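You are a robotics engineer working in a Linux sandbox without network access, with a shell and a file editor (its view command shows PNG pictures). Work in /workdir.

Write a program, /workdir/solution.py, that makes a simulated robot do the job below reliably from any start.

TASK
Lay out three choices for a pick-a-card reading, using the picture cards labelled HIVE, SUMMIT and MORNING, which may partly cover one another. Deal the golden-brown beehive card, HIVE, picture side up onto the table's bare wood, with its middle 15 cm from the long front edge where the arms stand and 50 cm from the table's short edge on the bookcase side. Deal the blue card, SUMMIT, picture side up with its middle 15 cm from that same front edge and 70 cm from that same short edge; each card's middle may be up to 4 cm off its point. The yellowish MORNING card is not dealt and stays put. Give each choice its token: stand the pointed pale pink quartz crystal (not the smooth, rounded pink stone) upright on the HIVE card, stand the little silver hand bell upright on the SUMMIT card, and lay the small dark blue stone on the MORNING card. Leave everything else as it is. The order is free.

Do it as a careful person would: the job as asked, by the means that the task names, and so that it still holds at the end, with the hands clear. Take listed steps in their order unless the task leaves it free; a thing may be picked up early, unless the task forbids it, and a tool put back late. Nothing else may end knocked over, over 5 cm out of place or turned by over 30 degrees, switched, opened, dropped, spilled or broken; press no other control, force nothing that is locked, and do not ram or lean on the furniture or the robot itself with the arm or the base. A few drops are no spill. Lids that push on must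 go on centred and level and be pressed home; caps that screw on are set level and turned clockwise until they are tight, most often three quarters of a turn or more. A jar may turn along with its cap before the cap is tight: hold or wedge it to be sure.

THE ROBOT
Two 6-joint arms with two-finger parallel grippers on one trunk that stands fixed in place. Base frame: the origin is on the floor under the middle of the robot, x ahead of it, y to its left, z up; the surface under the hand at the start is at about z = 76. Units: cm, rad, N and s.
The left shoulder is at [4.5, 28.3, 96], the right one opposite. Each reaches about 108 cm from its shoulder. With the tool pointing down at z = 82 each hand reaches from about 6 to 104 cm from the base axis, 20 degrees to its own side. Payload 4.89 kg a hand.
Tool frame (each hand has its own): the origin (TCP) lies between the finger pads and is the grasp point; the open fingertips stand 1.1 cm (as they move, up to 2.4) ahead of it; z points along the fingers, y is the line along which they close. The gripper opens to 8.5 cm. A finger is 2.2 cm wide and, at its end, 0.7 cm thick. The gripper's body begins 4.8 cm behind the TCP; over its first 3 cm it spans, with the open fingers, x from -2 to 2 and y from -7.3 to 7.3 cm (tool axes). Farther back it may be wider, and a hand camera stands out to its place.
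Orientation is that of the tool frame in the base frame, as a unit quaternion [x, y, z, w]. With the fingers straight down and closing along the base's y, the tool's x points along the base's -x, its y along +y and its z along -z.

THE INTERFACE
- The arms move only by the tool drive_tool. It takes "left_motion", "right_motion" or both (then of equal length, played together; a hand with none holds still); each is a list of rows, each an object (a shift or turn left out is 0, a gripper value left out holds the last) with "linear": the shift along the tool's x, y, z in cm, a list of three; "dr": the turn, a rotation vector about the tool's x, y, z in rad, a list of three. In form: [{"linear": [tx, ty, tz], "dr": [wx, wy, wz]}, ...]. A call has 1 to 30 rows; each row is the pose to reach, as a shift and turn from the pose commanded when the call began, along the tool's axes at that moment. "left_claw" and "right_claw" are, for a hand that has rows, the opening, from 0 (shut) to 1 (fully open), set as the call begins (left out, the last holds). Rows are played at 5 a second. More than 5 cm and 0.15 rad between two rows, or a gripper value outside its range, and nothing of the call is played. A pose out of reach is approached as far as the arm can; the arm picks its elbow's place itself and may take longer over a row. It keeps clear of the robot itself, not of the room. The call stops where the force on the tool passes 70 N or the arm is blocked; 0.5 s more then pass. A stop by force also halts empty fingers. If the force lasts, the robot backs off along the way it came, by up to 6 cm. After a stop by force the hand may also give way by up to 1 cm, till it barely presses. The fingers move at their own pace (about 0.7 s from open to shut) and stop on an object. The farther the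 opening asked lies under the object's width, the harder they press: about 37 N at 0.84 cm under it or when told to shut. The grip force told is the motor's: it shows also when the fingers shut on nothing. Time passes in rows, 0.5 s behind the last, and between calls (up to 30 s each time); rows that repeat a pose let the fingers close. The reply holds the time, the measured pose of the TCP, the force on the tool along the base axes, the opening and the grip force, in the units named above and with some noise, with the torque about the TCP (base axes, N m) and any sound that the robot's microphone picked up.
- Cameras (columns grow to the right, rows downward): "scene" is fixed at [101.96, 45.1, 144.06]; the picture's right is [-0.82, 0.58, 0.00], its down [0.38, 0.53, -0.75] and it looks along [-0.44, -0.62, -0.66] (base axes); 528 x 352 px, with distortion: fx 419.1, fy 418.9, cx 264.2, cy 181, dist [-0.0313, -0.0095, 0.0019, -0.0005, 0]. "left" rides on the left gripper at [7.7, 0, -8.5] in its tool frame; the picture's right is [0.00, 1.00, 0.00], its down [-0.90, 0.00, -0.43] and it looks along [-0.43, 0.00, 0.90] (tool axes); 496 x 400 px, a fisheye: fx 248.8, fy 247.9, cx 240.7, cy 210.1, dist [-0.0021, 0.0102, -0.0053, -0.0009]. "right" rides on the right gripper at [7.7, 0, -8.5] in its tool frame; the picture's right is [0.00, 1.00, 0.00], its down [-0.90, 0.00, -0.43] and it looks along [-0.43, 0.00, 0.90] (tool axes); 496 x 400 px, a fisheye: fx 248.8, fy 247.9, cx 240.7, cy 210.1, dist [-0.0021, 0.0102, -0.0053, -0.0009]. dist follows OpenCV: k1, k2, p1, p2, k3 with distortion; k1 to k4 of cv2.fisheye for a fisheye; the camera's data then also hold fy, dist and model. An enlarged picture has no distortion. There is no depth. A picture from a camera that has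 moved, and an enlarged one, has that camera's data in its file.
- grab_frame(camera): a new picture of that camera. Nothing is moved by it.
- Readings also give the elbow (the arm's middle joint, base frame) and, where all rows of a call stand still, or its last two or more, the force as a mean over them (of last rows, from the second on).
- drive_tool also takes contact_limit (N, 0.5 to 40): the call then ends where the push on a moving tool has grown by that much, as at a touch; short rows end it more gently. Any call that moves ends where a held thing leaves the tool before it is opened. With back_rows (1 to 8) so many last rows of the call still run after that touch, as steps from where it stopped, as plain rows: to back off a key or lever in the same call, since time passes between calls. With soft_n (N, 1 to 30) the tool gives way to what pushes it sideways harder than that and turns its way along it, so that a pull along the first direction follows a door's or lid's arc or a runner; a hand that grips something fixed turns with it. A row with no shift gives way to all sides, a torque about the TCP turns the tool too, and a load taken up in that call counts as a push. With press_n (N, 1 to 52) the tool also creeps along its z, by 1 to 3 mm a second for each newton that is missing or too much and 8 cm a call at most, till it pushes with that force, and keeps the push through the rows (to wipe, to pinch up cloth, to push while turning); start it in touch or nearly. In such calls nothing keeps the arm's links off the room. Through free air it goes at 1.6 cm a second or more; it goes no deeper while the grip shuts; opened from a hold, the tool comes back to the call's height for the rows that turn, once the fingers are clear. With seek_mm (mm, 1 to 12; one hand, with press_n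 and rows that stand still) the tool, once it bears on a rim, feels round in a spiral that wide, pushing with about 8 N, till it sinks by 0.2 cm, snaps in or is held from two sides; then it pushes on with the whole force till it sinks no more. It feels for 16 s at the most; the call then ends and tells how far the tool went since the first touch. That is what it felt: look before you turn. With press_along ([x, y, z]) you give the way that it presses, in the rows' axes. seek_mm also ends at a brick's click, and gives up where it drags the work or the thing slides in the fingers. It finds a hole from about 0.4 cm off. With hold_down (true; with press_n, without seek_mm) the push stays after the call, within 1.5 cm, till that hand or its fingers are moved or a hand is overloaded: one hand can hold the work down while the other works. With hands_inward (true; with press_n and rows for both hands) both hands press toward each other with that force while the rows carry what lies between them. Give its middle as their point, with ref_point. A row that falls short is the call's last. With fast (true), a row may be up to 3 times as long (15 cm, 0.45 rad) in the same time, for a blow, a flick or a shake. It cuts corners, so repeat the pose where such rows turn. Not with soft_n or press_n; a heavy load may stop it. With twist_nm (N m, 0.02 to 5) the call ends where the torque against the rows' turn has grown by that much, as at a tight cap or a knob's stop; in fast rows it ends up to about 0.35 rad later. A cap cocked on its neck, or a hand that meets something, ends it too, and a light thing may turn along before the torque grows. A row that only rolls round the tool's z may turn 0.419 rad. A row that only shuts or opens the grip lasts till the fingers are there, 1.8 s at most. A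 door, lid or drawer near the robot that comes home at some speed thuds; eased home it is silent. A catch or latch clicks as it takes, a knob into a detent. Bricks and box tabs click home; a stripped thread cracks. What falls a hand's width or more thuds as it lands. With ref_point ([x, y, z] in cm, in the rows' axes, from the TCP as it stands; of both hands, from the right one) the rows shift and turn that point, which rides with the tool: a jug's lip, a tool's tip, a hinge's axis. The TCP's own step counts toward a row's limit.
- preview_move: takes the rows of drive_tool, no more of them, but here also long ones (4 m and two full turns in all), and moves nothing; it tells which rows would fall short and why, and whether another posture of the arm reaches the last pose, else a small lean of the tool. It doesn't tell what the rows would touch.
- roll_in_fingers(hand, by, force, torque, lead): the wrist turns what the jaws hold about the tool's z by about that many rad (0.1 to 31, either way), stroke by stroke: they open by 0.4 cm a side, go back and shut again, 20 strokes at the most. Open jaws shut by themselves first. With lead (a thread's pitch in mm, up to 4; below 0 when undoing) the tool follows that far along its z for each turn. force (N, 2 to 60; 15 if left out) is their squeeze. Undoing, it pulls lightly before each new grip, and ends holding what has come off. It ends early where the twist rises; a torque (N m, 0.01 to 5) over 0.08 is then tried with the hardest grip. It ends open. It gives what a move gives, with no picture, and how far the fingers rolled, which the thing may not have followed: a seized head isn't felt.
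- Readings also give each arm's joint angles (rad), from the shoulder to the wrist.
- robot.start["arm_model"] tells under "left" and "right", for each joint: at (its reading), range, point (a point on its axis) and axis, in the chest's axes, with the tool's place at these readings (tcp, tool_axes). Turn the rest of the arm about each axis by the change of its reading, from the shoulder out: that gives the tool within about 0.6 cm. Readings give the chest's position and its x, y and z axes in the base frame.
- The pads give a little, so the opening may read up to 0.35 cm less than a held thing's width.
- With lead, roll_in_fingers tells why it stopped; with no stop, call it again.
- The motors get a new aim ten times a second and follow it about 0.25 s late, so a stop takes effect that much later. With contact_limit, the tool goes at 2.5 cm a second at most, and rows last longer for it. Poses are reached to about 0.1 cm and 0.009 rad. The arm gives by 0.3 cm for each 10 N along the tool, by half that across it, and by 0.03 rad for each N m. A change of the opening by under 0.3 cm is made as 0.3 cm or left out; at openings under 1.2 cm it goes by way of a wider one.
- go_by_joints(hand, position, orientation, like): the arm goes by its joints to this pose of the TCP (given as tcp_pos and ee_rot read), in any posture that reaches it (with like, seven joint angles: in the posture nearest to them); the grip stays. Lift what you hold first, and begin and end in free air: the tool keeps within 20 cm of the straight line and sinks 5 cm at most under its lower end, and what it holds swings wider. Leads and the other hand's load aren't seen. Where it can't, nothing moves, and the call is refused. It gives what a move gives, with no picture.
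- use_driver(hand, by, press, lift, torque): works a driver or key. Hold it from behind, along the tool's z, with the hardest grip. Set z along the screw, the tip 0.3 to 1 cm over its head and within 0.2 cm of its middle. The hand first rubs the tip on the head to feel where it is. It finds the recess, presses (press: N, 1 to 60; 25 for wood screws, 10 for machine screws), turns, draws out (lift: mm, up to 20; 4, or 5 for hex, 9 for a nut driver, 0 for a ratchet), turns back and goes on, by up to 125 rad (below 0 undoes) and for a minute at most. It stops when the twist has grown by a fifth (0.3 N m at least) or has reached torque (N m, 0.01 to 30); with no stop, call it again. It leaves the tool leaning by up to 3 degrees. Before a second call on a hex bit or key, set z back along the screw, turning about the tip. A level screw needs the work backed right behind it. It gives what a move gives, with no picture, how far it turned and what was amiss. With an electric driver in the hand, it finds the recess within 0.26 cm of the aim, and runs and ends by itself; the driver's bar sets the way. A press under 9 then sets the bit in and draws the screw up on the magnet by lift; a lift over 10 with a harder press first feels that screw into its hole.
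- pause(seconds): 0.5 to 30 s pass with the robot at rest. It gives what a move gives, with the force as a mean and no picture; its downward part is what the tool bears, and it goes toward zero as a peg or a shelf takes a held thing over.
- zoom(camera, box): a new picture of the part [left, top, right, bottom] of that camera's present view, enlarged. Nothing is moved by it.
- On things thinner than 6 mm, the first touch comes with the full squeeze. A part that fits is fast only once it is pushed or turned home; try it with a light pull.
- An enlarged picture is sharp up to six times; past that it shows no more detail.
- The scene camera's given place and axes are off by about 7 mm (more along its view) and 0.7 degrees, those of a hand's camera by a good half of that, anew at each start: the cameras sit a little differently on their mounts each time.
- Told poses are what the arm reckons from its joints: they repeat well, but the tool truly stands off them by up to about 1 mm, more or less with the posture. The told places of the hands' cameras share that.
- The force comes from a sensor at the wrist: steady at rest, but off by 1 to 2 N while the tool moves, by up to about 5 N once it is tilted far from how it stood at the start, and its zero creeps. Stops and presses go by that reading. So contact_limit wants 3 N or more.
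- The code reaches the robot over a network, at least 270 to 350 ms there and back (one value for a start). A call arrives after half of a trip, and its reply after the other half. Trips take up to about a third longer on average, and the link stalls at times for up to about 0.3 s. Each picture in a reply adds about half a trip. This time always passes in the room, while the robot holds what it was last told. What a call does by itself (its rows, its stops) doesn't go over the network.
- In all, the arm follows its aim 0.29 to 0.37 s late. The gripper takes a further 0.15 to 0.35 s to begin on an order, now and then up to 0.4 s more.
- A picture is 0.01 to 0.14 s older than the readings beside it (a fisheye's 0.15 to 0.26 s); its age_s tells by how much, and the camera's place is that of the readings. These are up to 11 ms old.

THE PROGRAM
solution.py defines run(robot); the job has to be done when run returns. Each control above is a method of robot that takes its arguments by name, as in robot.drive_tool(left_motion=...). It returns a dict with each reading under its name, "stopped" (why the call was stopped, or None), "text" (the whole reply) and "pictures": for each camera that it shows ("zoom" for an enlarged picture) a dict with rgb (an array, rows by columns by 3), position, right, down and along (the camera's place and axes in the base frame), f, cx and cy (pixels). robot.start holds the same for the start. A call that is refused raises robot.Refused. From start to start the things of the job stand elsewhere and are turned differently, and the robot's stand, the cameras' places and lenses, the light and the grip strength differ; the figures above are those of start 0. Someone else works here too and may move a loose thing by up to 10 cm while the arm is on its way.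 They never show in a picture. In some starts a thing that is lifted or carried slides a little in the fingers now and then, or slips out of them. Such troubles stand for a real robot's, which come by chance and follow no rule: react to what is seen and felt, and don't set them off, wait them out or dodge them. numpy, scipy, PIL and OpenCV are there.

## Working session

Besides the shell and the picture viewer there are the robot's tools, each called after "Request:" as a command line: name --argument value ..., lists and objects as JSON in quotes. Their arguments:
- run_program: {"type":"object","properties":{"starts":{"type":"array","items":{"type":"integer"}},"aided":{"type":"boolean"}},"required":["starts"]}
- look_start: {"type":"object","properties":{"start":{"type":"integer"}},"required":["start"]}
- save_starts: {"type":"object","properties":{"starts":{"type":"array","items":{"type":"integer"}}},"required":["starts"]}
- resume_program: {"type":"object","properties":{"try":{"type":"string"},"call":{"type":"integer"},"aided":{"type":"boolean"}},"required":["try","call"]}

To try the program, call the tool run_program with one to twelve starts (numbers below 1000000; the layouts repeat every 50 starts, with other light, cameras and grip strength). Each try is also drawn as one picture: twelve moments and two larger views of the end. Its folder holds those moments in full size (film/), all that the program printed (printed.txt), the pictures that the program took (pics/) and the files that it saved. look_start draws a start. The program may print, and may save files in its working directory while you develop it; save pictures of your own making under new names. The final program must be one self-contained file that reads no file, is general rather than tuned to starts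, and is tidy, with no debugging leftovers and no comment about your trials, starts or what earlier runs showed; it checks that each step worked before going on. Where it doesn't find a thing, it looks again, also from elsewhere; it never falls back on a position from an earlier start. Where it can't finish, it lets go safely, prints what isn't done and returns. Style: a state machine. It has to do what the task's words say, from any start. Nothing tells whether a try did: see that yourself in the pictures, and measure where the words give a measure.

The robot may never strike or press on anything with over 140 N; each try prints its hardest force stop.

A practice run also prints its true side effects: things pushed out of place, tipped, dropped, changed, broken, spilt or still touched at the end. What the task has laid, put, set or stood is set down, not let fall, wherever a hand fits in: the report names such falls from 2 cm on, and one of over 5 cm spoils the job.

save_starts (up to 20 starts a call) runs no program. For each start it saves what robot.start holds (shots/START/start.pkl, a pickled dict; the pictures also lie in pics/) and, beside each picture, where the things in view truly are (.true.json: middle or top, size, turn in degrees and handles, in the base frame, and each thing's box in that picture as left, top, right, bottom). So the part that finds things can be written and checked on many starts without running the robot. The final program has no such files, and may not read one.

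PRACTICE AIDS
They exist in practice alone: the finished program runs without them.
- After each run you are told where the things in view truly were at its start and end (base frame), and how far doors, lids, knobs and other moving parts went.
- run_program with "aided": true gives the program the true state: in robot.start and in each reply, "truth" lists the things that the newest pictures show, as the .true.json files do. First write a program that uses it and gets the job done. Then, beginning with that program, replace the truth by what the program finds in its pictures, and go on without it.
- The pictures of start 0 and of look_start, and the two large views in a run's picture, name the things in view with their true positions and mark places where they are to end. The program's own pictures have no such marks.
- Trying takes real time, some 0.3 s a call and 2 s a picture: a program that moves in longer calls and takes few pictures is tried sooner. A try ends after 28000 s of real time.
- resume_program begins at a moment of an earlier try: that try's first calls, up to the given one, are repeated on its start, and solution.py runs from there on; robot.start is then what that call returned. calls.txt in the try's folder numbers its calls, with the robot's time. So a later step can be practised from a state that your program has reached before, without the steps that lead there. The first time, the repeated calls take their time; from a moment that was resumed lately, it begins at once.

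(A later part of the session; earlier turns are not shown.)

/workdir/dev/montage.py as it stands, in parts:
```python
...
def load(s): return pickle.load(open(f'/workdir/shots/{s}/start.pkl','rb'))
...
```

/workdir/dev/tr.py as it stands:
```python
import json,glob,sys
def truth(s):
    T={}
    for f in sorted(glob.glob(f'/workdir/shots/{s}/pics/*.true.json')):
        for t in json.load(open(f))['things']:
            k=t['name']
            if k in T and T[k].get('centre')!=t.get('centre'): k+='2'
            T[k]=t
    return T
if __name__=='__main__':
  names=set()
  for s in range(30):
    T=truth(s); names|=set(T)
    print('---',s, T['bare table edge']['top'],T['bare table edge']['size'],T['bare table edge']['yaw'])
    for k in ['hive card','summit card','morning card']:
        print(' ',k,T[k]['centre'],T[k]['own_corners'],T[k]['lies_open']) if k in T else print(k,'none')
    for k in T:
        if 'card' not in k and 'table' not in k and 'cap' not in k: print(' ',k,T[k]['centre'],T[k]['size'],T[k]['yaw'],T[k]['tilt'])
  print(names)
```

View /workdir/dev/out/a.png

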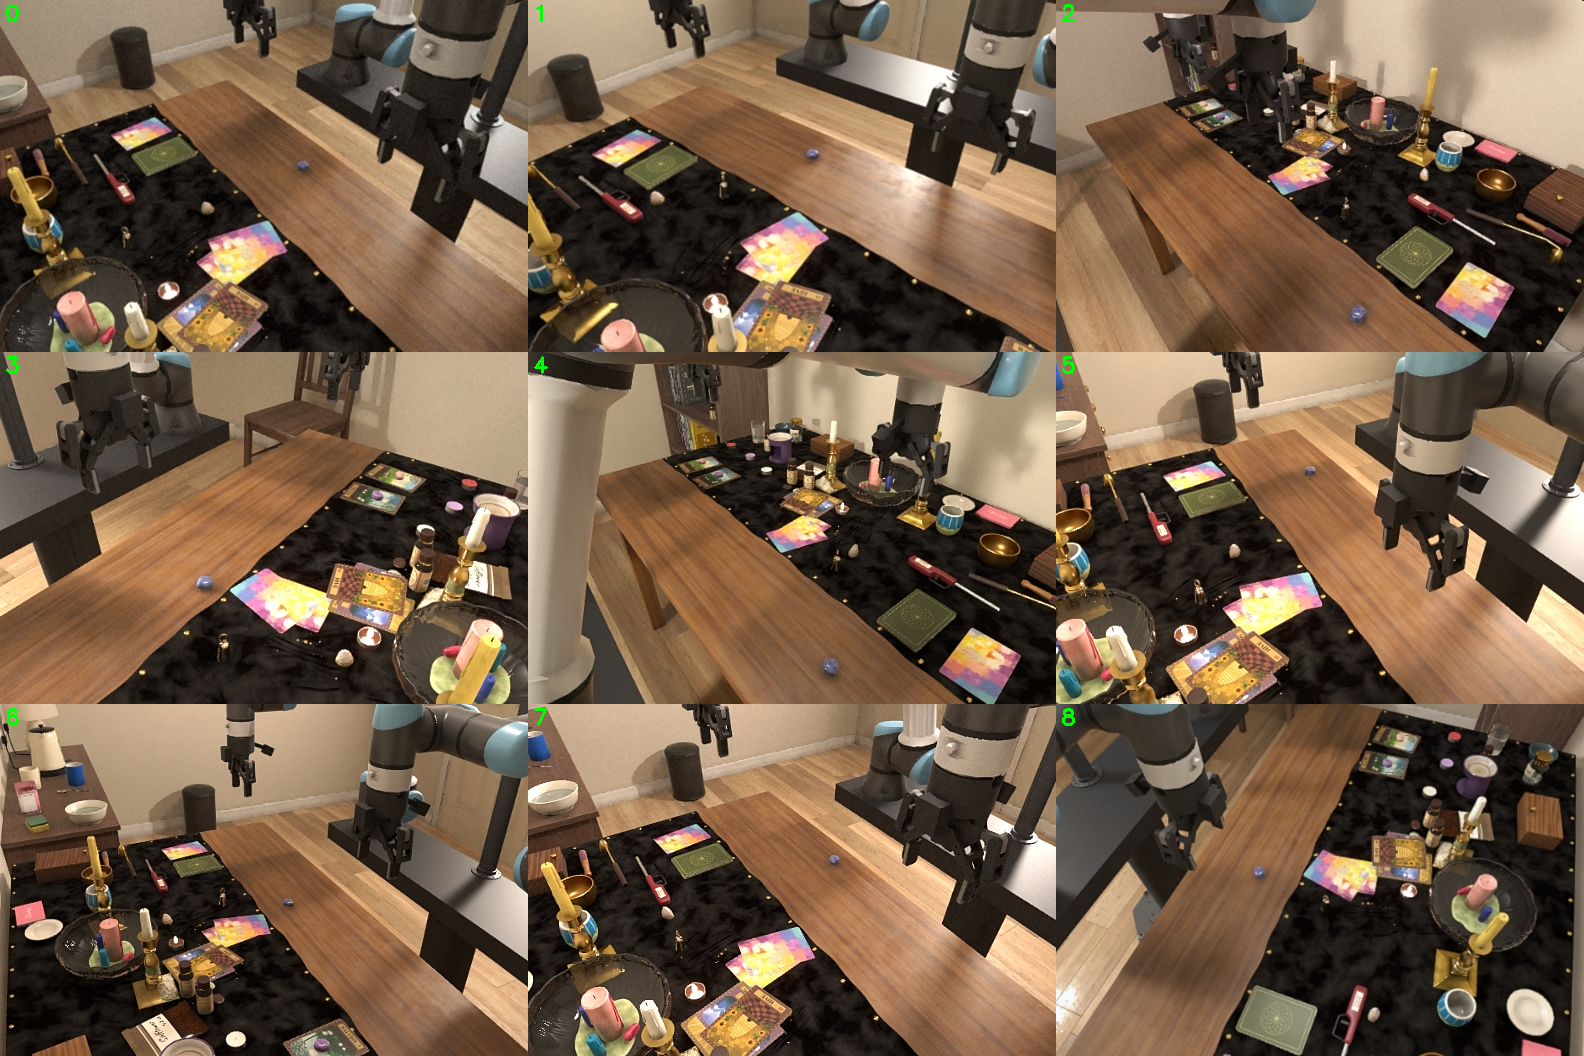

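View /workdir/dev/out/b.png

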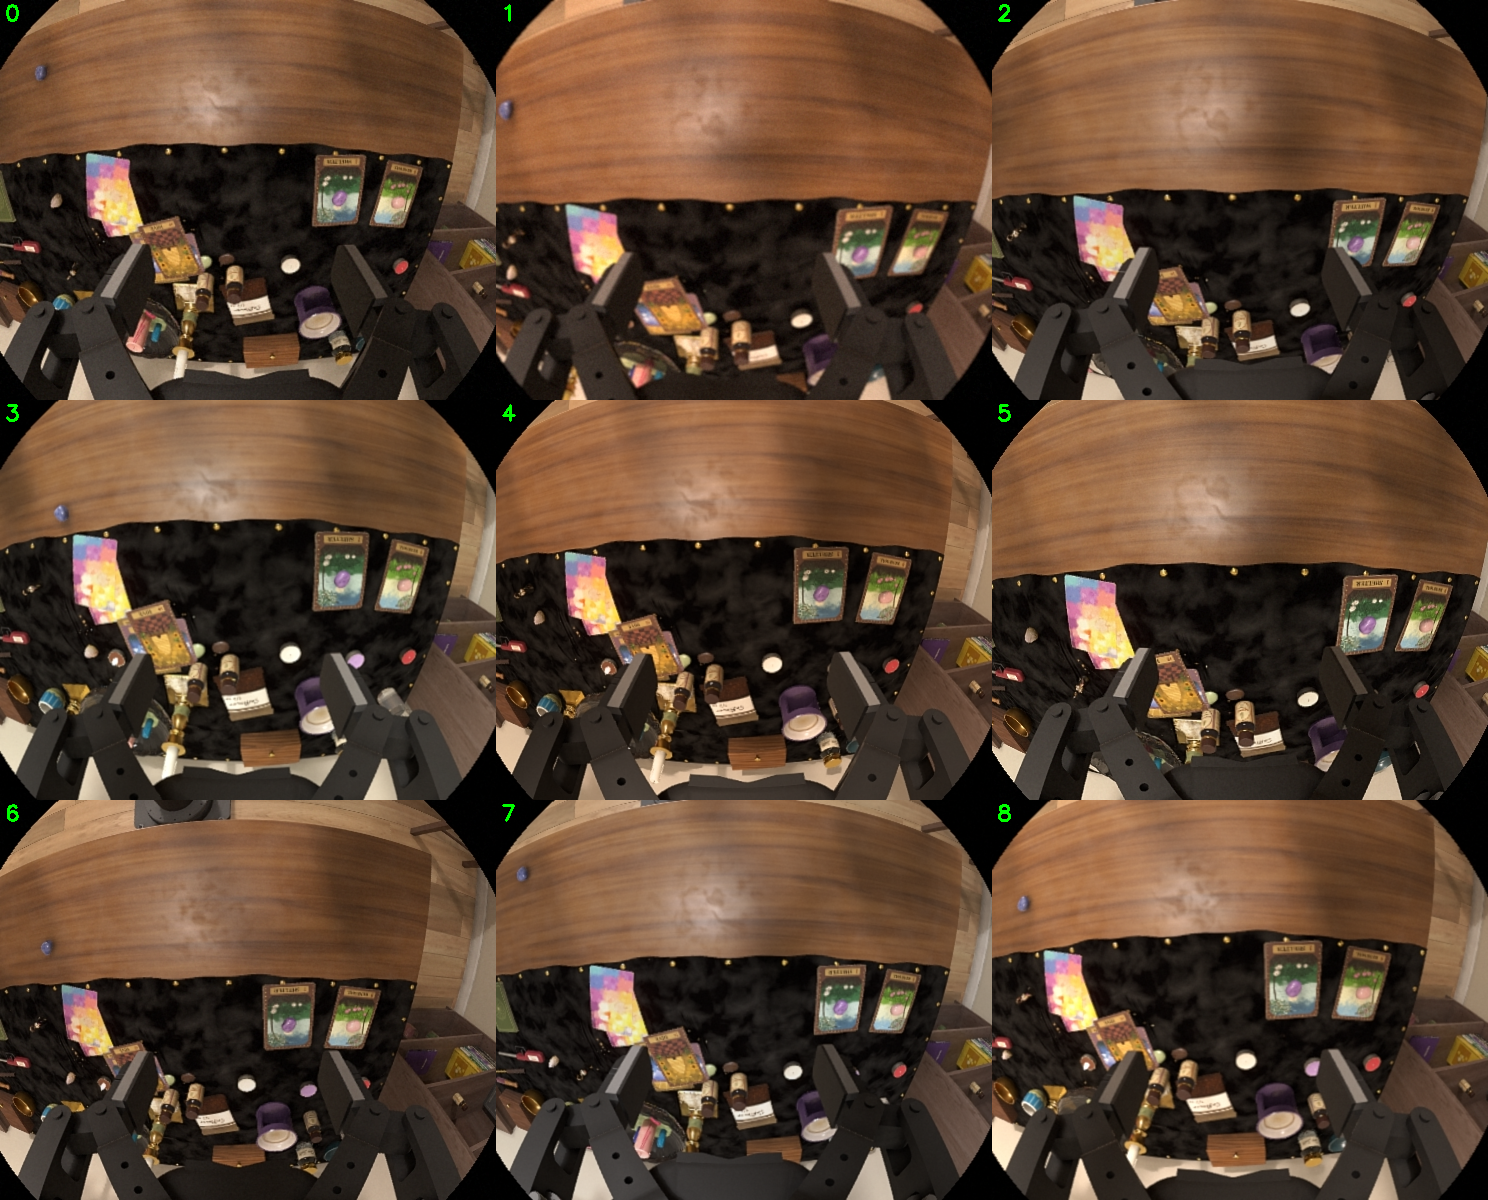

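View /workdir/dev/out/c.png

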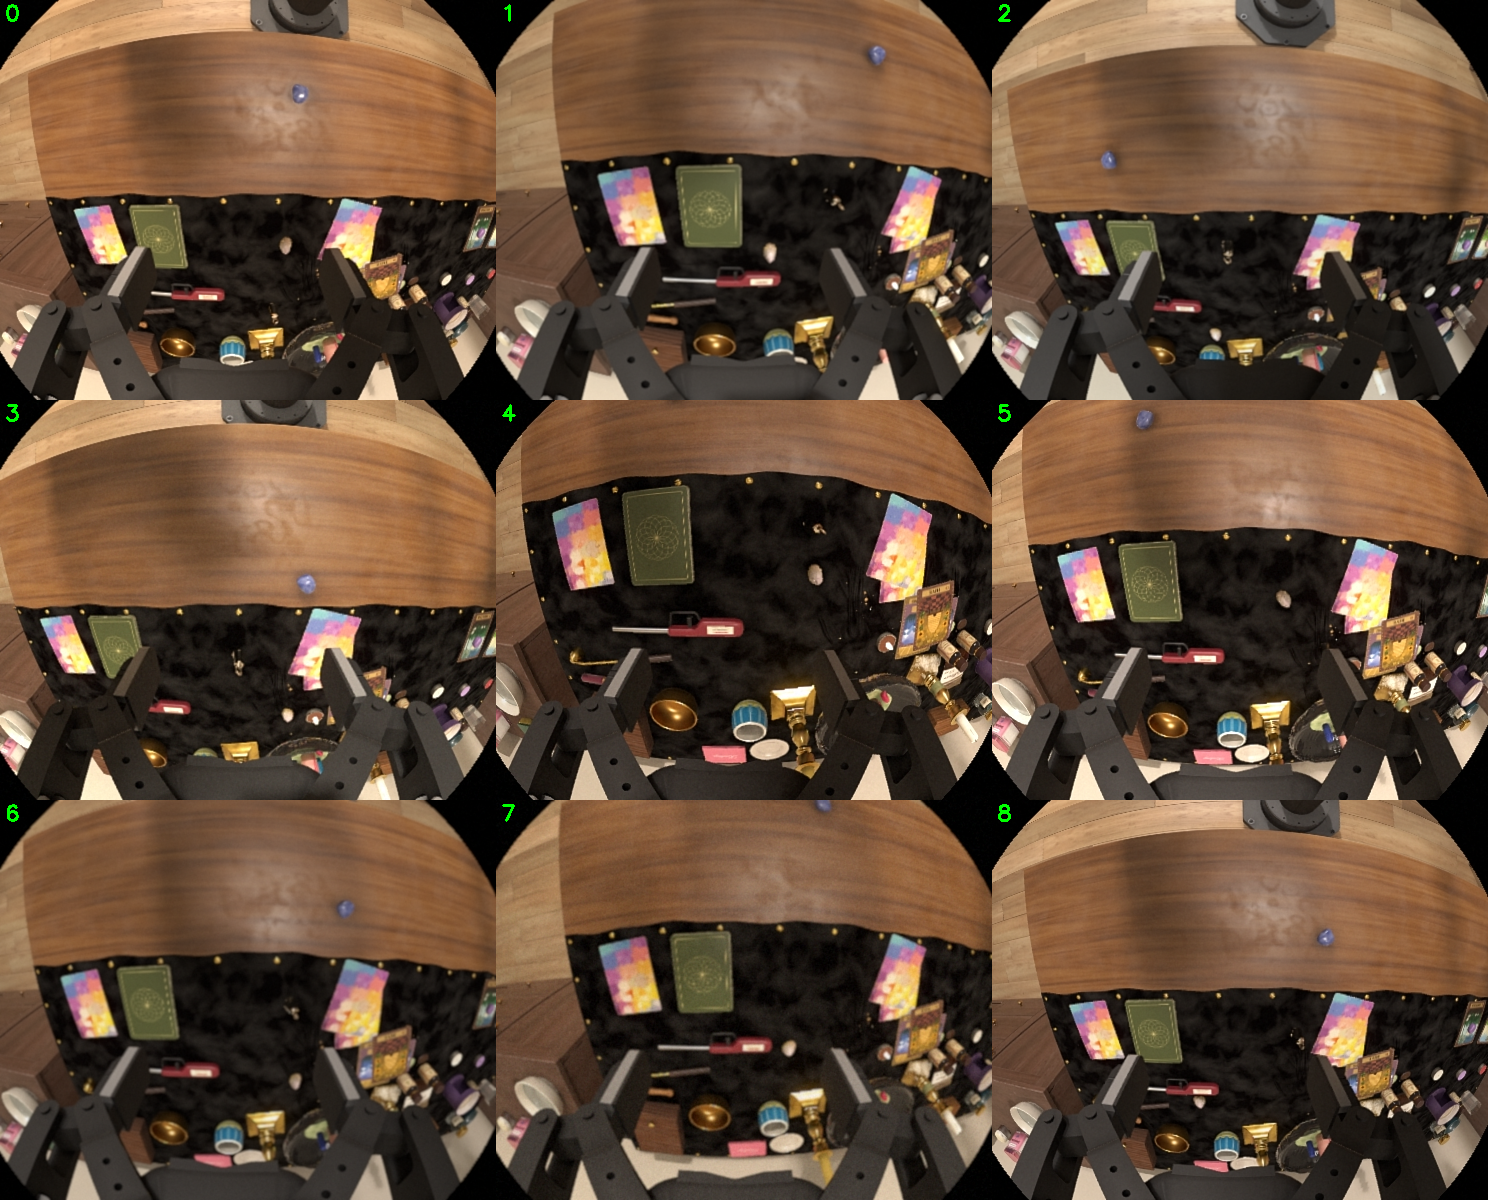

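```bash
cd /workdir; cat > dev/tr2.py <<'E'
from tr import truth
import numpy as np, pickle
allT={}
for s in range(30):
    T=truth(s)
    d=pickle.load(open(f'/workdir/shots/{s}/start.pkl','rb'))
    e=T['bare table edge']; o=np.array(e['top'])-[48.5,0,76]
    r=lambda k: (np.round(np.array(T[k]['centre'])-o,1).tolist()[:2], T[k].get('yaw')) if k in T else None
    print(s,o,e['yaw'],r('hive card')[0],r('summit card')[0],r('morning card')[0],'Q',r('quartz crystal'),'B',r('hand bell'),'S',r('blue stone'), d['left_tcp_pos'],d['right_tcp_pos'])
    for k,t in T.items():
        if 'centre' in t:
            t=dict(t); t['centre']=np.round(np.array(t['centre'])-o,1).tolist(); t.pop('box',0); t.pop('corners',0)
            if 'own_corners' in t: t['own_corners']=np.round(np.array(t['own_corners'])-o,1).tolist()
            allT.setdefault(k,t)
        else: allT.setdefault(k,(t,o))
for k,t in allT.items(): print(t)
E
cd dev; python3 tr2.py
```

```text
0 [0. 0. 0.] -90.0 [84.6, 8.1] [85.9, 7.3] [87.0, 5.1] Q ([73.0, -17.7], -16.0) B ([91.4, -18.6], -11.0) S ([45.4, -17.2], -6.0) [62.53, 22.52, 109.79] [54.2, -26.61, 107.93]
1 [5. 5. 0.] -90.0 [84.6, 8.1] [85.9, 7.3] [87.0, 5.1] Q ([80.2, -32.4], -9.0) B ([69.4, -22.9], -97.0) S ([45.8, -17.3], 141.0) [62.2, 25.08, 99.24] [67.81, -33.13, 103.61]
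2 [5. 0. 0.] -90.0 [84.6, 8.1] [85.9, 7.3] [87.0, 5.1] Q ([96.7, -27.2], 71.0) B ([69.9, -23.8], -83.0) S ([52.7, -44.4], -174.0) [62.68, 20.07, 101.19] [56.79, -22.34, 106.45]
3 [0. 5. 0.] -90.0 [84.6, 8.1] [85.9, 7.3] [87.0, 5.1] Q ([88.6, -9.2], -134.0) B ([72.6, -19.7], 80.0) S ([59.0, -9.2], 37.0) [67.74, 28.25, 107.15] [54.13, -14.53, 103.3]
4 [-5.  5.  0.] -90.0 [84.6, 8.1] [85.9, 7.3] [87.0, 5.1] Q ([77.4, -19.4], 6.0) B ([70.3, -20.5], -95.0) S ([50.0, -39.8], 34.0) [59.39, 31.45, 108.46] [69.77, -26.29, 102.57]
5 [-5.  0.  0.] -90.0 [84.6, 8.1] [85.9, 7.3] [87.0, 5.1] Q ([74.5, -19.8], 45.0) B ([85.0, -10.1], 162.0) S ([44.3, -42.2], -17.0) [57.23, 19.8, 99.58] [60.89, -28.35, 106.81]
6 [ 0. -5.  0.] -90.0 [84.6, 8.1] [85.9, 7.3] [87.0, 5.1] Q ([89.4, -14.1], -26.0) B ([72.1, -16.8], -133.0) S ([54.7, -8.8], 134.0) [57.27, 26.3, 109.83] [61.85, -31.25, 107.3]
7 [0. 0. 0.] -90.0 [84.6, 8.1] [85.9, 7.3] [87.0, 5.1] Q ([87.3, -26.3], -53.0) B ([88.1, -15.4], 99.0) S ([41.6, -22.6], -170.0) [60.97, 20.79, 108.77] [66.71, -36.83, 109.11]
8 [0. 0. 0.] -90.0 [84.6, 8.1] [85.9, 7.3] [87.0, 5.1] Q ([90.4, -34.7], 79.0) B ([72.2, -14.2], -159.0) S ([53.0, -11.0], -53.0) [64.85, 30.42, 108.12] [55.35, -27.23, 108.95]
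9 [-5.  0.  0.] -90.0 [84.6, 8.1] [85.9, 7.3] [87.0, 5.1] Q ([80.5, -19.3], 55.0) B ([90.7, -28.5], 86.0) S ([52.6, -3.9], 59.0) [60.94, 26.2, 100.89] [55.28, -25.71, 109.3]
10 [-5.  5.  0.] -90.0 [84.6, 8.1] [85.9, 7.3] [87.0, 5.1] Q ([78.2, -16.5], 38.0) B ([88.8, -22.7], -175.0) S ([43.4, -2.3], -79.0) [53.63, 29.87, 102.44] [60.07, -14.25, 106.04]
11 [0. 5. 0.] -90.0 [84.6, 8.1] [85.9, 7.3] [87.0, 5.1] Q ([93.2, -33.9], 15.0) B ([83.8, -17.1], 150.0) S ([37.5, 1.2], 45.0) [54.46, 26.06, 105.59] [54.12, -14.63, 106.22]
12 [-5.  5.  0.] -90.0 [84.6, 8.1] [85.9, 7.3] [87.0, 5.1] Q ([95.3, -30.5], 78.0) B ([81.8, -15.3], 62.0) S ([54.6, -7.0], 44.0) [61.33, 35.37, 104.27] [65.52, -19.39, 100.51]
13 [5. 0. 0.] -90.0 [84.6, 8.1] [85.9, 7.3] [87.0, 5.1] Q ([98.2, -32.4], -14.0) B ([80.9, -19.9], -90.0) S ([50.5, -9.0], -92.0) [53.25, 17.53, 108.89] [61.99, -34.19, 102.04]
14 [5. 5. 0.] -90.0 [84.6, 8.1] [85.9, 7.3] [87.0, 5.1] Q ([91.0, -29.2], 123.0) B ([85.7, -20.8], 14.0) S ([42.3, -18.1], 24.0) [64.54, 23.73, 103.37] [67.82, -19.62, 101.82]
15 [0. 0. 0.] -90.0 [84.6, 8.1] [85.9, 7.3] [87.0, 5.1] Q ([83.7, -12.9], -90.0) B ([90.1, -23.1], -88.0) S ([47.9, -41.9], -144.0) [54.09, 25.45, 106.91] [72.09, -27.0, 99.6]
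16 [5. 0. 0.] -90.0 [84.6, 8.1] [85.9, 7.3] [87.0, 5.1] Q ([68.9, -17.2], -85.0) B ([96.1, -24.2], 105.0) S ([51.8, 2.8], -12.0) [52.03, 20.93, 100.82] [62.71, -20.06, 109.08]
17 [5. 5. 0.] -90.0 [84.6, 8.1] [85.9, 7.3] [87.0, 5.1] Q ([75.1, -14.5], -77.0) B ([77.1, -22.7], 46.0) S ([59.5, -29.1], -83.0) [58.91, 26.41, 99.64] [53.69, -16.12, 102.32]
18 [0. 0. 0.] -90.0 [84.6, 8.1] [85.9, 7.3] [87.0, 5.1] Q ([75.9, -15.0], -173.0) B ([76.2, -28.1], 178.0) S ([50.9, 1.5], 0.0) [64.24, 34.03, 105.45] [59.52, -20.62, 108.68]
19 [5. 5. 0.] -90.0 [84.6, 8.1] [85.9, 7.3] [87.0, 5.1] Q ([83.0, -26.9], -113.0) B ([75.7, -31.8], -173.0) S ([53.1, -5.5], 86.0) [54.98, 27.25, 109.03] [57.38, -19.66, 108.62]
20 [0. 0. 0.] -90.0 [84.6, 8.1] [85.9, 7.3] [87.0, 5.1] Q ([93.5, -27.9], -111.0) B ([80.2, -24.7], 126.0) S ([61.6, -35.2], 128.0) [59.2, 26.6, 101.63] [56.4, -27.15, 104.61]
21 [0. 0. 0.] -90.0 [84.6, 8.1] [85.9, 7.3] [87.0, 5.1] Q ([75.6, -13.4], -3.0) B ([80.0, -25.5], -58.0) S ([58.0, -8.4], 69.0) [67.93, 29.9, 103.35] [56.96, -25.83, 107.34]
22 [-5.  0.  0.] -90.0 [84.6, 8.1] [85.9, 7.3] [87.0, 5.1] Q ([93.9, -28.0], 83.0) B ([98.6, -31.5], 120.0) S ([42.4, -5.7], 53.0) [54.34, 27.35, 99.54] [55.7, -27.61, 108.23]
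23 [0. 5. 0.] -90.0 [84.6, 8.1] [85.9, 7.3] [87.0, 5.1] Q ([77.9, -19.2], 62.0) B ([77.0, -33.2], 169.0) S ([59.2, -16.4], -57.0) [58.54, 34.65, 100.25] [63.89, -19.78, 106.44]
24 [-5.  0.  0.] -90.0 [84.6, 8.1] [85.9, 7.3] [87.0, 5.1] Q ([78.3, -29.4], -174.0) B ([73.5, -17.9], -37.0) S ([56.6, -18.5], -146.0) [60.95, 28.1, 107.62] [58.46, -25.3, 107.51]
25 [5. 0. 0.] -90.0 [84.6, 8.1] [85.9, 7.3] [87.0, 5.1] Q ([85.1, -11.9], -123.0) B ([79.3, -22.6], -97.0) S ([57.6, -20.4], 124.0) [57.06, 20.69, 104.75] [57.43, -22.77, 105.35]
26 [ 0. -5.  0.] -90.0 [84.6, 8.1] [85.9, 7.3] [87.0, 5.1] Q ([89.8, -14.5], 108.0) B ([84.8, -22.2], -178.0) S ([61.9, -27.4], -70.0) [52.64, 19.24, 100.4] [60.82, -26.5, 109.07]
27 [0. 0. 0.] -90.0 [84.6, 8.1] [85.9, 7.3] [87.0, 5.1] Q ([77.7, -12.9], -66.0) B ([91.3, -30.3], 109.0) S ([57.6, -14.1], 103.0) [61.06, 29.07, 101.04] [67.12, -34.94, 101.6]
28 [0. 0. 0.] -90.0 [84.6, 8.1] [85.9, 7.3] [87.0, 5.1] Q ([85.1, -9.6], 145.0) B ([70.9, -13.4], -176.0) S ([48.0, -15.5], -137.0) [60.2, 23.54, 107.27] [53.61, -16.31, 100.78]
29 [ 5. -5.  0.] -90.0 [84.6, 8.1] [85.9, 7.3] [87.0, 5.1] Q ([67.5, -14.5], 84.0) B ([72.5, -15.2], -11.0) S ([55.4, 2.5], -41.0) [50.95, 23.35, 109.3] [51.58, -21.96, 109.08]
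{'name': 'hive card', 'centre': [84.6, 8.1, 76.8], 'top_z': 77.2, 'own_corners': [[76.4, 10.7, 77.1], [79.2, 1.5, 76.3], [92.8, 5.5, 76.4], [90.0, 14.8, 77.1]], 'lies_open': 1.0}
({'name': 'bare table edge', 'top': [48.5, 0.0, 76.0], 'size': [132.0, 25.0], 'yaw': -90.0}, array([0., 0., 0.]))
{'name': 'summit card', 'centre': [85.9, 7.3, 76.6], 'top_z': 77.2, 'own_corners': [[79.9, 13.5, 77.2], [82.3, -0.5, 76.1], [91.9, 1.2, 76.1], [89.4, 15.1, 77.1]], 'lies_open': 1.0}
{'name': 'quartz crystal', 'centre': [73.0, -17.7, 77.5], 'size': [2.8, 2.0, 3.0], 'yaw': -16.0, 'tilt': 0, 'foot_top_z': [76.0, 79.0]}
{'name': 'hand bell', 'centre': [91.4, -18.6, 78.8], 'size': [2.4, 2.3, 5.5], 'yaw': -11.0, 'tilt': 0, 'foot_top_z': [76.0, 81.5]}
{'name': 'blue stone', 'centre': [45.4, -17.2, 76.8], 'size': [3.2, 2.6, 1.7], 'yaw': -6.0, 'tilt': 0, 'foot_top_z': [76.0, 77.7]}
{'name': 'morning card', 'centre': [87.0, 5.1, 76.1], 'top_z': 76.1, 'own_corners': [[79.1, 8.6, 76.0], [80.9, -1.0, 76.1], [94.8, 1.6, 76.0], [93.1, 11.1, 76.0]], 'lies_open': 1.0}
{'name': 'bottle cap', 'centre': [90.1, 21.4, 83.5], 'size': [2.7, 2.7, 2.2], 'yaw': -70.0, 'tilt': 0, 'foot_top_z': [82.4, 84.6]}
{'name': 'purple stone', 'centre': [72.5, 41.0, 77.0], 'size': [3.2, 2.4, 1.7], 'yaw': 145.0, 'tilt': 0, 'foot_top_z': [76.2, 77.9]}
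{'name': 'trust card', 'centre': [72.0, -42.6, 76.9], 'top_z': 76.9, 'own_corners': [[64.8, -37.9, 76.8], [65.0, -47.6, 76.8], [79.2, -47.3, 76.9], [79.0, -37.6, 76.9]], 'lies_open': 1.0}
{'name': 'moss card', 'centre': [72.0, -42.5, 76.8], 'top_z': 76.9, 'own_corners': [[64.8, -37.8, 76.8], [65.0, -47.5, 76.8], [79.2, -47.2, 76.8], [79.0, -37.5, 76.8]], 'lies_open': 1.0}
{'name': 'rain card', 'centre': [71.5, 40.9, 76.1], 'top_z': 76.1, 'own_corners': [[64.1, 45.3, 76.1], [64.7, 35.6, 76.1], [78.9, 36.6, 76.1], [78.2, 46.3, 76.1]], 'lies_open': 1.0}
{'name': 'shelter card', 'centre': [71.4, 41.1, 76.2], 'top_z': 76.2, 'own_corners': [[64.0, 45.5, 76.1], [64.6, 35.8, 76.1], [78.8, 36.7, 76.1], [78.2, 46.4, 76.1]], 'lies_open': 1.0}
{'name': 'ember card', 'centre': [71.9, -42.5, 76.5], 'top_z': 76.5, 'own_corners': [[64.7, -37.8, 76.4], [64.9, -47.5, 76.4], [79.1, -47.2, 76.5], [78.9, -37.5, 76.4]], 'lies_open': 1.0}
{'name': 'frost card', 'centre': [72.0, -42.5, 76.3], 'top_z': 76.3, 'own_corners': [[64.8, -37.7, 76.2], [65.0, -47.4, 76.2], [79.2, -47.2, 76.2], [79.0, -37.5, 76.2]], 'lies_open': 1.0}
{'name': 'bottle cap', 'centre': [92.2, 15.0, 83.5], 'size': [2.7, 2.7, 2.2], 'yaw': -56.0, 'tilt': 0, 'foot_top_z': [82.4, 84.6]}
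{'name': 'breeze card', 'centre': [72.0, -42.5, 76.8], 'top_z': 76.8, 'own_corners': [[64.7, -37.9, 76.7], [65.0, -47.6, 76.7], [79.2, -47.2, 76.7], [78.9, -37.5, 76.7]], 'lies_open': 1.0}
{'name': 'orchard card', 'centre': [72.0, -42.5, 76.7], 'top_z': 76.7, 'own_corners': [[64.8, -37.8, 76.7], [65.0, -47.5, 76.7], [79.2, -47.2, 76.7], [79.0, -37.5, 76.7]], 'lies_open': 1.0}
{'name': 'gate card', 'centre': [72.0, -42.5, 76.7], 'top_z': 76.7, 'own_corners': [[64.9, -37.8, 76.6], [65.0, -47.5, 76.6], [79.2, -47.3, 76.6], [79.1, -37.6, 76.6]], 'lies_open': 1.0}
{'name': 'tide card', 'centre': [72.0, -42.5, 76.6], 'top_z': 76.6, 'own_corners': [[64.8, -37.8, 76.6], [65.0, -47.5, 76.6], [79.2, -47.2, 76.6], [79.0, -37.5, 76.6]], 'lies_open': 1.0}
{'name': 'nest card', 'centre': [72.0, -42.5, 76.5], 'top_z': 76.6, 'own_corners': [[64.8, -37.8, 76.5], [65.0, -47.5, 76.5], [79.2, -47.2, 76.5], [79.0, -37.5, 76.5]], 'lies_open': 1.0}
{'name': 'marbled begin card', 'centre': [71.4, -4.1, 76.1], 'top_z': 76.1, 'own_corners': [[65.5, 2.1, 76.0], [63.4, -7.4, 76.0], [77.3, -10.4, 76.0], [79.3, -0.9, 76.1]], 'lies_open': 1.0}
{'name': 'marbled breathe card', 'centre': [74.4, -2.7, 76.0], 'top_z': 76.1, 'own_corners': [[66.7, 1.1, 76.0], [68.1, -8.5, 76.0], [82.1, -6.5, 76.0], [80.7, 3.1, 76.0]], 'lies_open': 1.0}
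{'name': 'jasper chip', 'centre': [86.7, 19.7, 76.3], 'size': [3.3, 2.4, 0.5], 'yaw': -70.0, 'tilt': 0, 'foot_top_z': [76.0, 76.5]}
{'name': 'mint oil bottle', 'centre': [90.1, 21.4, 80.0], 'size': [3.4, 3.4, 8.0], 'yaw': -70.0, 'tilt': 0, 'foot_top_z': [76.0, 84.0]}
{'name': 'white taper candle', 'centre': [98.7, 11.6, 93.8], 'size': [2.1, 2.0, 8.5], 'yaw': -90.0, 'tilt': 0, 'foot_top_z': [89.6, 98.1]}
{'name': 'path card', 'centre': [72.0, -42.6, 76.3], 'top_z': 76.3, 'own_corners': [[64.8, -37.9, 76.3], [65.1, -47.6, 76.3], [79.3, -47.2, 76.3], [79.0, -37.5, 76.3]], 'lies_open': 1.0}
{'name': 'lighter trigger', 'centre': [85.4, -38.5, 76.9], 'moves': 'slides', 'axis': [0.0, 1.0, 0.0], 'now': -0.0, 'shut_open': [0.0, 0.9]}
{'name': 'candle lighter', 'centre': [85.7, -41.3, 76.9], 'size': [22.5, 4.3, 1.8], 'yaw': -90.0, 'tilt': 0, 'foot_top_z': [76.0, 77.8]}
{'name': 'harvest card', 'centre': [72.0, -42.5, 76.1], 'top_z': 76.1, 'own_corners': [[64.8, -37.8, 76.1], [65.0, -47.5, 76.1], [79.2, -47.2, 76.1], [79.0, -37.5, 76.1]], 'lies_open': 1.0}
{'name': 'marbled listen card', 'centre': [72.5, -56.5, 76.1], 'top_z': 76.1, 'own_corners': [[64.9, -52.4, 76.0], [65.9, -62.1, 76.0], [80.1, -60.6, 76.0], [79.0, -51.0, 76.0]], 'lies_open': 1.0}
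{'name': 'white tealight', 'centre': [87.5, 33.0, 76.7], 'size': [3.9, 3.9, 1.5], 'yaw': -90.0, 'tilt': 0, 'foot_top_z': [76.0, 77.5]}
{'name': 'green stone', 'centre': [87.7, 14.6, 76.4], 'size': [4.4, 2.9, 0.9], 'yaw': -52.0, 'tilt': 0, 'foot_top_z': [76.0, 76.9]}
{'name': 'yellow taper candle', 'centre': [104.8, -19.4, 96.1], 'size': [2.1, 2.0, 13.0], 'yaw': -90.0, 'tilt': 0, 'foot_top_z': [89.6, 102.6]}
{'name': 'pink stone', 'centre': [73.0, 54.9, 77.0], 'size': [3.2, 2.5, 1.7], 'yaw': -74.0, 'tilt': 0, 'foot_top_z': [76.2, 77.9]}
{'name': 'renewal card', 'centre': [71.9, 54.9, 76.2], 'top_z': 76.2, 'own_corners': [[65.2, 60.3, 76.1], [64.5, 50.6, 76.1], [78.6, 49.5, 76.1], [79.4, 59.2, 76.1]], 'lies_open': 1.0}
{'name': 'well card', 'centre': [72.0, -42.5, 76.4], 'top_z': 76.4, 'own_corners': [[64.9, -37.8, 76.3], [65.0, -47.5, 76.3], [79.2, -47.3, 76.3], [79.1, -37.6, 76.3]], 'lies_open': 1.0}
```

```bash
cd /workdir; cat > dev/base.py <<'E'
import numpy as np, cv2, pickle
from scipy.spatial.transform import Rotation as Rot

DOWN = np.diag([-1.0, 1.0, -1.0])
def rz(a): return Rot.from_rotvec([0,0,a]).as_matrix()
def rv(v): return Rot.from_rotvec(v).as_matrix()
class Rig:
    def __init__(s, robot):
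        s.robot=robot; s.last=robot.start; s.n=0
    def pose(s,h):
        return np.array(s.last[h+'_tcp_pos'],float), Rot.from_quat(s.last[h+'_ee_rot']).as_matrix()
    def rows(s,h,way,step=4.0,turn=0.12):
        p0,R0=s.pose(h); p,R=p0,R0; rows=[]
        for q,Q in way:
            q=p if q is None else np.array(q,float); Q=R if Q is None else Q
            w=Rot.from_matrix(R.T@Q).as_rotvec()
            n=int(max(1,np.ceil(np.linalg.norm(q-p)/step),np.ceil(np.linalg.norm(w)/turn)))
            for i in range(1,n+1):
                rows.append((p+(q-p)*i/n,R@rv(w*i/n)))
            p,R=q,Q
        return rows
    def go(s,h,*way,step=4.0,turn=0.12,claw=None,**kw):
        rows=s.rows(h,way,step,turn)
        p0,R0=s.pose(h)
        for k in range(0,len(rows),30):
            part=rows[k:k+30]
            a={h+'_motion':[{'linear':(R0.T@(p-p0)).tolist(),'dr':Rot.from_matrix(R0.T@R).as_rotvec().tolist()} for p,R in part]}
            if claw is not None: a[h+'_claw']=claw
            s.last=s.robot.drive_tool(**a,**kw)
            p0,R0=part[-1]
            if s.last['stopped']: break
        r=s.last
        print('go',h,r['t'],r[h+'_tcp_pos'],'F',r[h+'_contact_force'],'gap',r[h+'_finger_gap'],r[h+'_finger_force'],r['stopped'],list(r.get('pictures',{})))
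        return r
    def snap(s,c,tag=''):
        r=s.robot.grab_frame(camera=c); s.n+=1
        pickle.dump(r,open(f'f{s.n:02d}_{c}{tag}.pkl','wb'))
        return r
    def zoom(s,c,box,tag=''):
        r=s.robot.zoom(camera=c,box=[int(v) for v in box]); s.n+=1
        pickle.dump(r,open(f'f{s.n:02d}_zoom{tag}.pkl','wb'))
        return r
def project(pic,P):
    P=np.asarray(P,float); d=P-pic['position']
    x,y,z=d@pic['right'],d@pic['down'],d@pic['along']
    k=pic.get('dist'); m=pic.get('model')
    if m=='fisheye':
        r=np.hypot(x,y)+1e-9; t=np.arctan2(r,z); t2=t*t
        g=t*(1+t2*(k[0]+t2*(k[1]+t2*(k[2]+t2*k[3]))))/r
        a,b=x*g,y*g
    else:
        a,b=x/z,y/z
        if m=='radial':
            r2=a*a+b*b; g=1+r2*(k[0]+r2*(k[1]+r2*k[4]))
            a,b=a*g+2*k[2]*a*b+k[3]*(r2+2*a*a), b*g+k[2]*(r2+2*b*b)+2*k[3]*a*b
    return np.stack([pic['cx']+pic['f']*a,pic['cy']+pic.get('fy',pic['f'])*b],-1)
def truth(r):
    return {t['name']:t for t in r.get('truth',[])}
def show(r,*names):
    T=truth(r)
    for n in names:
        t=T.get(n)
        print('   ',n,t and {k:v for k,v in t.items() if k in('centre','own_corners','tilt','yaw','lies_open')})
CARDS=('hive card','summit card','morning card','green stone')
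E
cat > dev/e1.py <<'E'
def run(robot):
    g=Rig(robot); T=truth(robot.start)
    print(list(T))
    def zoomat(c,P,half):
        r=g.snap(c); u,v=project(r['pictures'][c],P)
        z=g.zoom(c,[u-half*1.24,v-half,u+half*1.24,v+half]); 
        print({k:(v.shape if k=='rgb' else v) for k,v in z['pictures']['zoom'].items()}); return z
    r=g.go('left',([72,8,98],DOWN)); print(r['text'])
    z=zoomat('left',[85,8,76],100); print(z['text'])
    g.go('left',([84,7,98],DOWN))
    zoomat('left',[85,8,76],100)
    g.go('left',([66,12,98],DOWN),([66,12,84],rv([0,-0.5,0])@DOWN))
    zoomat('left',[85,8,76],100)
    g.go('left',([60,35,105],DOWN))
    for n in ['quartz crystal','hand bell','blue stone']:
        c=np.array(T[n]['centre'])
        g.go('right',([c[0]-2,c[1],90],DOWN))
        zoomat('right',c,45)
        g.go('right',([c[0]-10,c[1],86],rv([0,-0.3,0])@DOWN))
        zoomat('right',c,45)
        g.go('right',([c[0]-10,c[1],92],DOWN))
    print(robot.preview_move(right_motion=[{'linear':[-70,0,0]}])['text'])
E
cat dev/base.py dev/e1.py > solution.py
```

```text
(no output)
```

Request:
run_program --starts '[0]' --aided true

```text
start 0: the program ran to its end; ended at 39 s after 32 calls; force stops 0; side effects: none; picture: runs/003_start0/film.png
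truly, at the start (base frame, cm): hive card middle [84.6, 8.1, 76.8], its own corners [[76.4, 10.7, 77.1], [79.2, 1.5, 76.3], [92.8, 5.5, 76.4], [90.0, 14.8, 77.1]], 100% lying open; bare table edge top [48.5, 0.0, 76.0], turned -90.0 degrees; summit card middle [85.9, 7.3, 76.6], its own corners [[79.9, 13.5, 77.2], [82.3, -0.5, 76.1], [91.9, 1.2, 76.1], [89.4, 15.1, 77.1]], 100% lying open; quartz crystal middle [73.0, -17.7, 77.5], turned -16.0 degrees; hand bell middle [91.4, -18.6, 78.8], turned -11.0 degrees; blue stone middle [45.4, -17.2, 76.8], turned -6.0 degrees; morning card middle [87.0, 5.1, 76.1], its own corners [[79.1, 8.6, 76.0], [80.9, -1.0, 76.1], [94.8, 1.6, 76.0], [93.1, 11.1, 76.0]], 100% lying open; bottle cap middle [90.1, 21.4, 83.5], turned -70.0 degrees; purple stone middle [72.5, 41.0, 77.0], turned 145.0 degrees; trust card middle [72.0, -42.6, 76.9], its own corners [[64.8, -37.9, 76.8], [65.0, -47.6, 76.8], [79.2, -47.3, 76.9], [79.0, -37.6, 76.9]], 100% lying open; moss card middle [72.0, -42.5, 76.8], its own corners [[64.8, -37.8, 76.8], [65.0, -47.5, 76.8], [79.2, -47.2, 76.8], [79.0, -37.5, 76.8]], 100% lying open; rain card middle [71.5, 40.9, 76.1], its own corners [[64.1, 45.3, 76.1], [64.7, 35.6, 76.1], [78.9, 36.6, 76.1], [78.2, 46.3, 76.1]], 100% lying open; shelter card middle [71.4, 41.1, 76.2], its own corners [[64.0, 45.5, 76.1], [64.6, 35.8, 76.1], [78.8, 36.7, 76.1], [78.2, 46.4, 76.1]], 100% lying open; ember card middle [71.9, -42.5, 76.5], its own corners [[64.7, -37.8, 76.4], [64.9, -47.5, 76.4], [79.1, -47.2, 76.5], [78.9, -37.5, 76.4]], 100% lying open; frost card middle [72.0, -42.5, 76.3], its own corners [[64.8, -37.7, 76.2], [65.0, -47.4, 76.2], [79.2, -47.2, 76.2], [79.0, -37.5, 76.2]], 100% lying open; bottle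 cap middle [92.2, 15.0, 83.5], turned -56.0 degrees
truly, at the end (base frame, cm): hive card middle [84.6, 8.1, 76.8], its own corners [[76.4, 10.7, 77.1], [79.2, 1.5, 76.3], [92.8, 5.5, 76.4], [90.0, 14.8, 77.1]], 100% lying open; bare table edge top [48.5, 0.0, 76.0], turned -90.0 degrees; summit card middle [85.9, 7.3, 76.6], its own corners [[79.9, 13.5, 77.2], [82.3, -0.5, 76.1], [91.9, 1.2, 76.1], [89.4, 15.1, 77.1]], 100% lying open; quartz crystal middle [73.0, -17.7, 77.5], turned -16.0 degrees; hand bell middle [91.4, -18.6, 78.8], turned -11.0 degrees; blue stone middle [45.4, -17.2, 76.8], turned -6.0 degrees; morning card middle [87.0, 5.1, 76.1], its own corners [[79.1, 8.6, 76.0], [80.9, -1.0, 76.1], [94.8, 1.6, 76.0], [93.1, 11.1, 76.0]], 100% lying open; purple stone middle [72.5, 41.0, 77.0], turned 145.0 degrees; shelter card middle [71.4, 41.1, 76.2], its own corners [[64.0, 45.5, 76.1], [64.6, 35.8, 76.1], [78.8, 36.7, 76.1], [78.2, 46.4, 76.1]], 100% lying open; rain card middle [71.5, 40.9, 76.1], its own corners [[64.1, 45.3, 76.1], [64.7, 35.6, 76.1], [78.9, 36.6, 76.1], [78.2, 46.3, 76.1]], 100% lying open; roots card middle [71.4, 41.0, 76.0], its own corners [[64.0, 45.3, 76.0], [64.7, 35.6, 76.0], [78.9, 36.7, 76.0], [78.1, 46.4, 76.0]], 100% lying open; pink stone middle [73.0, 54.9, 77.0], turned -74.0 degrees; renewal card middle [71.9, 54.9, 76.2], its own corners [[65.2, 60.3, 76.1], [64.5, 50.6, 76.1], [78.6, 49.5, 76.1], [79.4, 59.2, 76.1]], 100% lying open; bloom card middle [72.0, 54.9, 76.1], its own corners [[65.3, 60.3, 76.1], [64.5, 50.7, 76.1], [78.7, 49.5, 76.1], [79.5, 59.2, 76.1]], 100% lying open; thaw card middle [72.0, 54.9, 76.0], its own corners [[65.3, 60.4, 76.0], [64.5, 50.7, 76.0], [78.7, 49.5, 76.0], [79.5, 59.2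, 76.0]], 100% lying open; bottle cap middle [90.1, 21.4, 83.5], turned -70.0 degrees
truly, parts that move: lighter trigger slides from 0 (shut) to 9 (open) mm: -0 at the start, -0 to -0 on the way, -0 at the end
6, 496, 3)}
go left 12.7 [59.97, 34.86, 105.08] F [0.2, -0.6, -0.1] gap 8.52 0.1 None []
go right 16.0 [71.02, -17.75, 90.04] F [-0.3, 0.2, 0.2] gap 8.52 0.1 None []
{'position': array([ 63.4 , -17.75,  98.63]), 'right': array([ 0.0027,  1.    , -0.001 ]), 'down': array([ 0.9028, -0.002 ,  0.43  ]), 'along': array([ 0.43  , -0.0021, -0.9028]), 'f': 1067.1, 'cx': 246.4, 'cy': 271.2, 'age_s': 0.213, 'rgb': (496, 496, 3)}
go right 19.4 [63.03, -17.71, 85.98] F [-0.1, 0.3, 0.9] gap 8.52 0.2 None []
{'position': array([ 53.27, -17.72,  91.92]), 'right': array([ 0.0022,  1.    , -0.    ]), 'down': array([ 0.7382, -0.0016,  0.6746]), 'along': array([ 0.6746, -0.0015, -0.7382]), 'f': 1030.2, 'cx': 246.5, 'cy': 30.9, 'age_s': 0.212, 'rgb': (496, 496, 3)}
go right 22.1 [62.95, -17.62, 91.96] F [0.1, 0.0, -0.1] gap 8.52 0.0 None []
go right 24.4 [89.37, -18.55, 89.91] F [-0.5, 0.3, 0.2] gap 8.52 0.1 None []
{'position': array([ 81.72, -18.59,  98.43]), 'right': array([8.0e-04, 1.0e+00, 1.5e-03]), 'down': array([ 0.9029, -0.0013,  0.4298]), 'along': array([ 0.4298,  0.001 , -0.9029]), 'f': 1069.5, 'cx': 250.9, 'cy': 234.4, 'age_s': 0.229, 'rgb': (496, 496, 3)}
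go right 27.1 [81.37, -18.66, 86.05] F [0.3, 0.0, 1.0] gap 8.52 0.1 None []
{'position': array([ 71.56, -18.65,  91.89]), 'right': array([ 1.2e-03,  1.0e+00, -8.0e-04]), 'down': array([ 7.324e-01, -4.000e-04,  6.808e-01]), 'along': array([ 0.6808, -0.0014, -0.7324]), 'f': 1017.0, 'cx': 246.5, 'cy': -11.6, 'age_s': 0.237, 'rgb': (496, 496, 3)}
go right 29.9 [81.54, -18.53, 91.94] F [0.4, 0.0, -0.5] gap 8.52 0.0 None []
go right 32.8 [43.31, -17.16, 90.11] F [0.1, 0.1, 0.1] gap 8.52 0.1 None []
{'position': array([ 35.72, -17.16,  98.7 ]), 'right': array([0.001 , 1.    , 0.0014]), 'down': array([ 0.9043, -0.0014,  0.4269]), 'along': array([ 4.269e-01,  8.000e-04, -9.043e-01]), 'f': 1067.1, 'cx': 250.9, 'cy': 280.0, 'age_s': 0.205, 'rgb': (496, 496, 3)}
go right 35.5 [35.38, -17.21, 86.01] F [0.2, 0.1, 0.9] gap 8.52 0.2 None []
{'position': array([ 25.68, -17.18,  92.  ]), 'right': array([ 0.0022,  1.    , -0.0062]), 'down': array([0.7399, 0.0026, 0.6727]), 'along': array([ 0.6728, -0.006 , -0.7399]), 'f': 1046.0, 'cx': 244.2, 'cy': 55.4, 'age_s': 0.226, 'rgb': (496, 496, 3)}
go right 38.1 [35.45, -17.23, 91.99] F [0.9, 0.4, -0.3] gap 8.52 0.0 None []
right hand would fall short: row 1 (row 1: joint 3 at its end (1 is at the shoulder); short by 12.6 cm and 0.0 rad; no clear posture reaches the last pose from here)
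```

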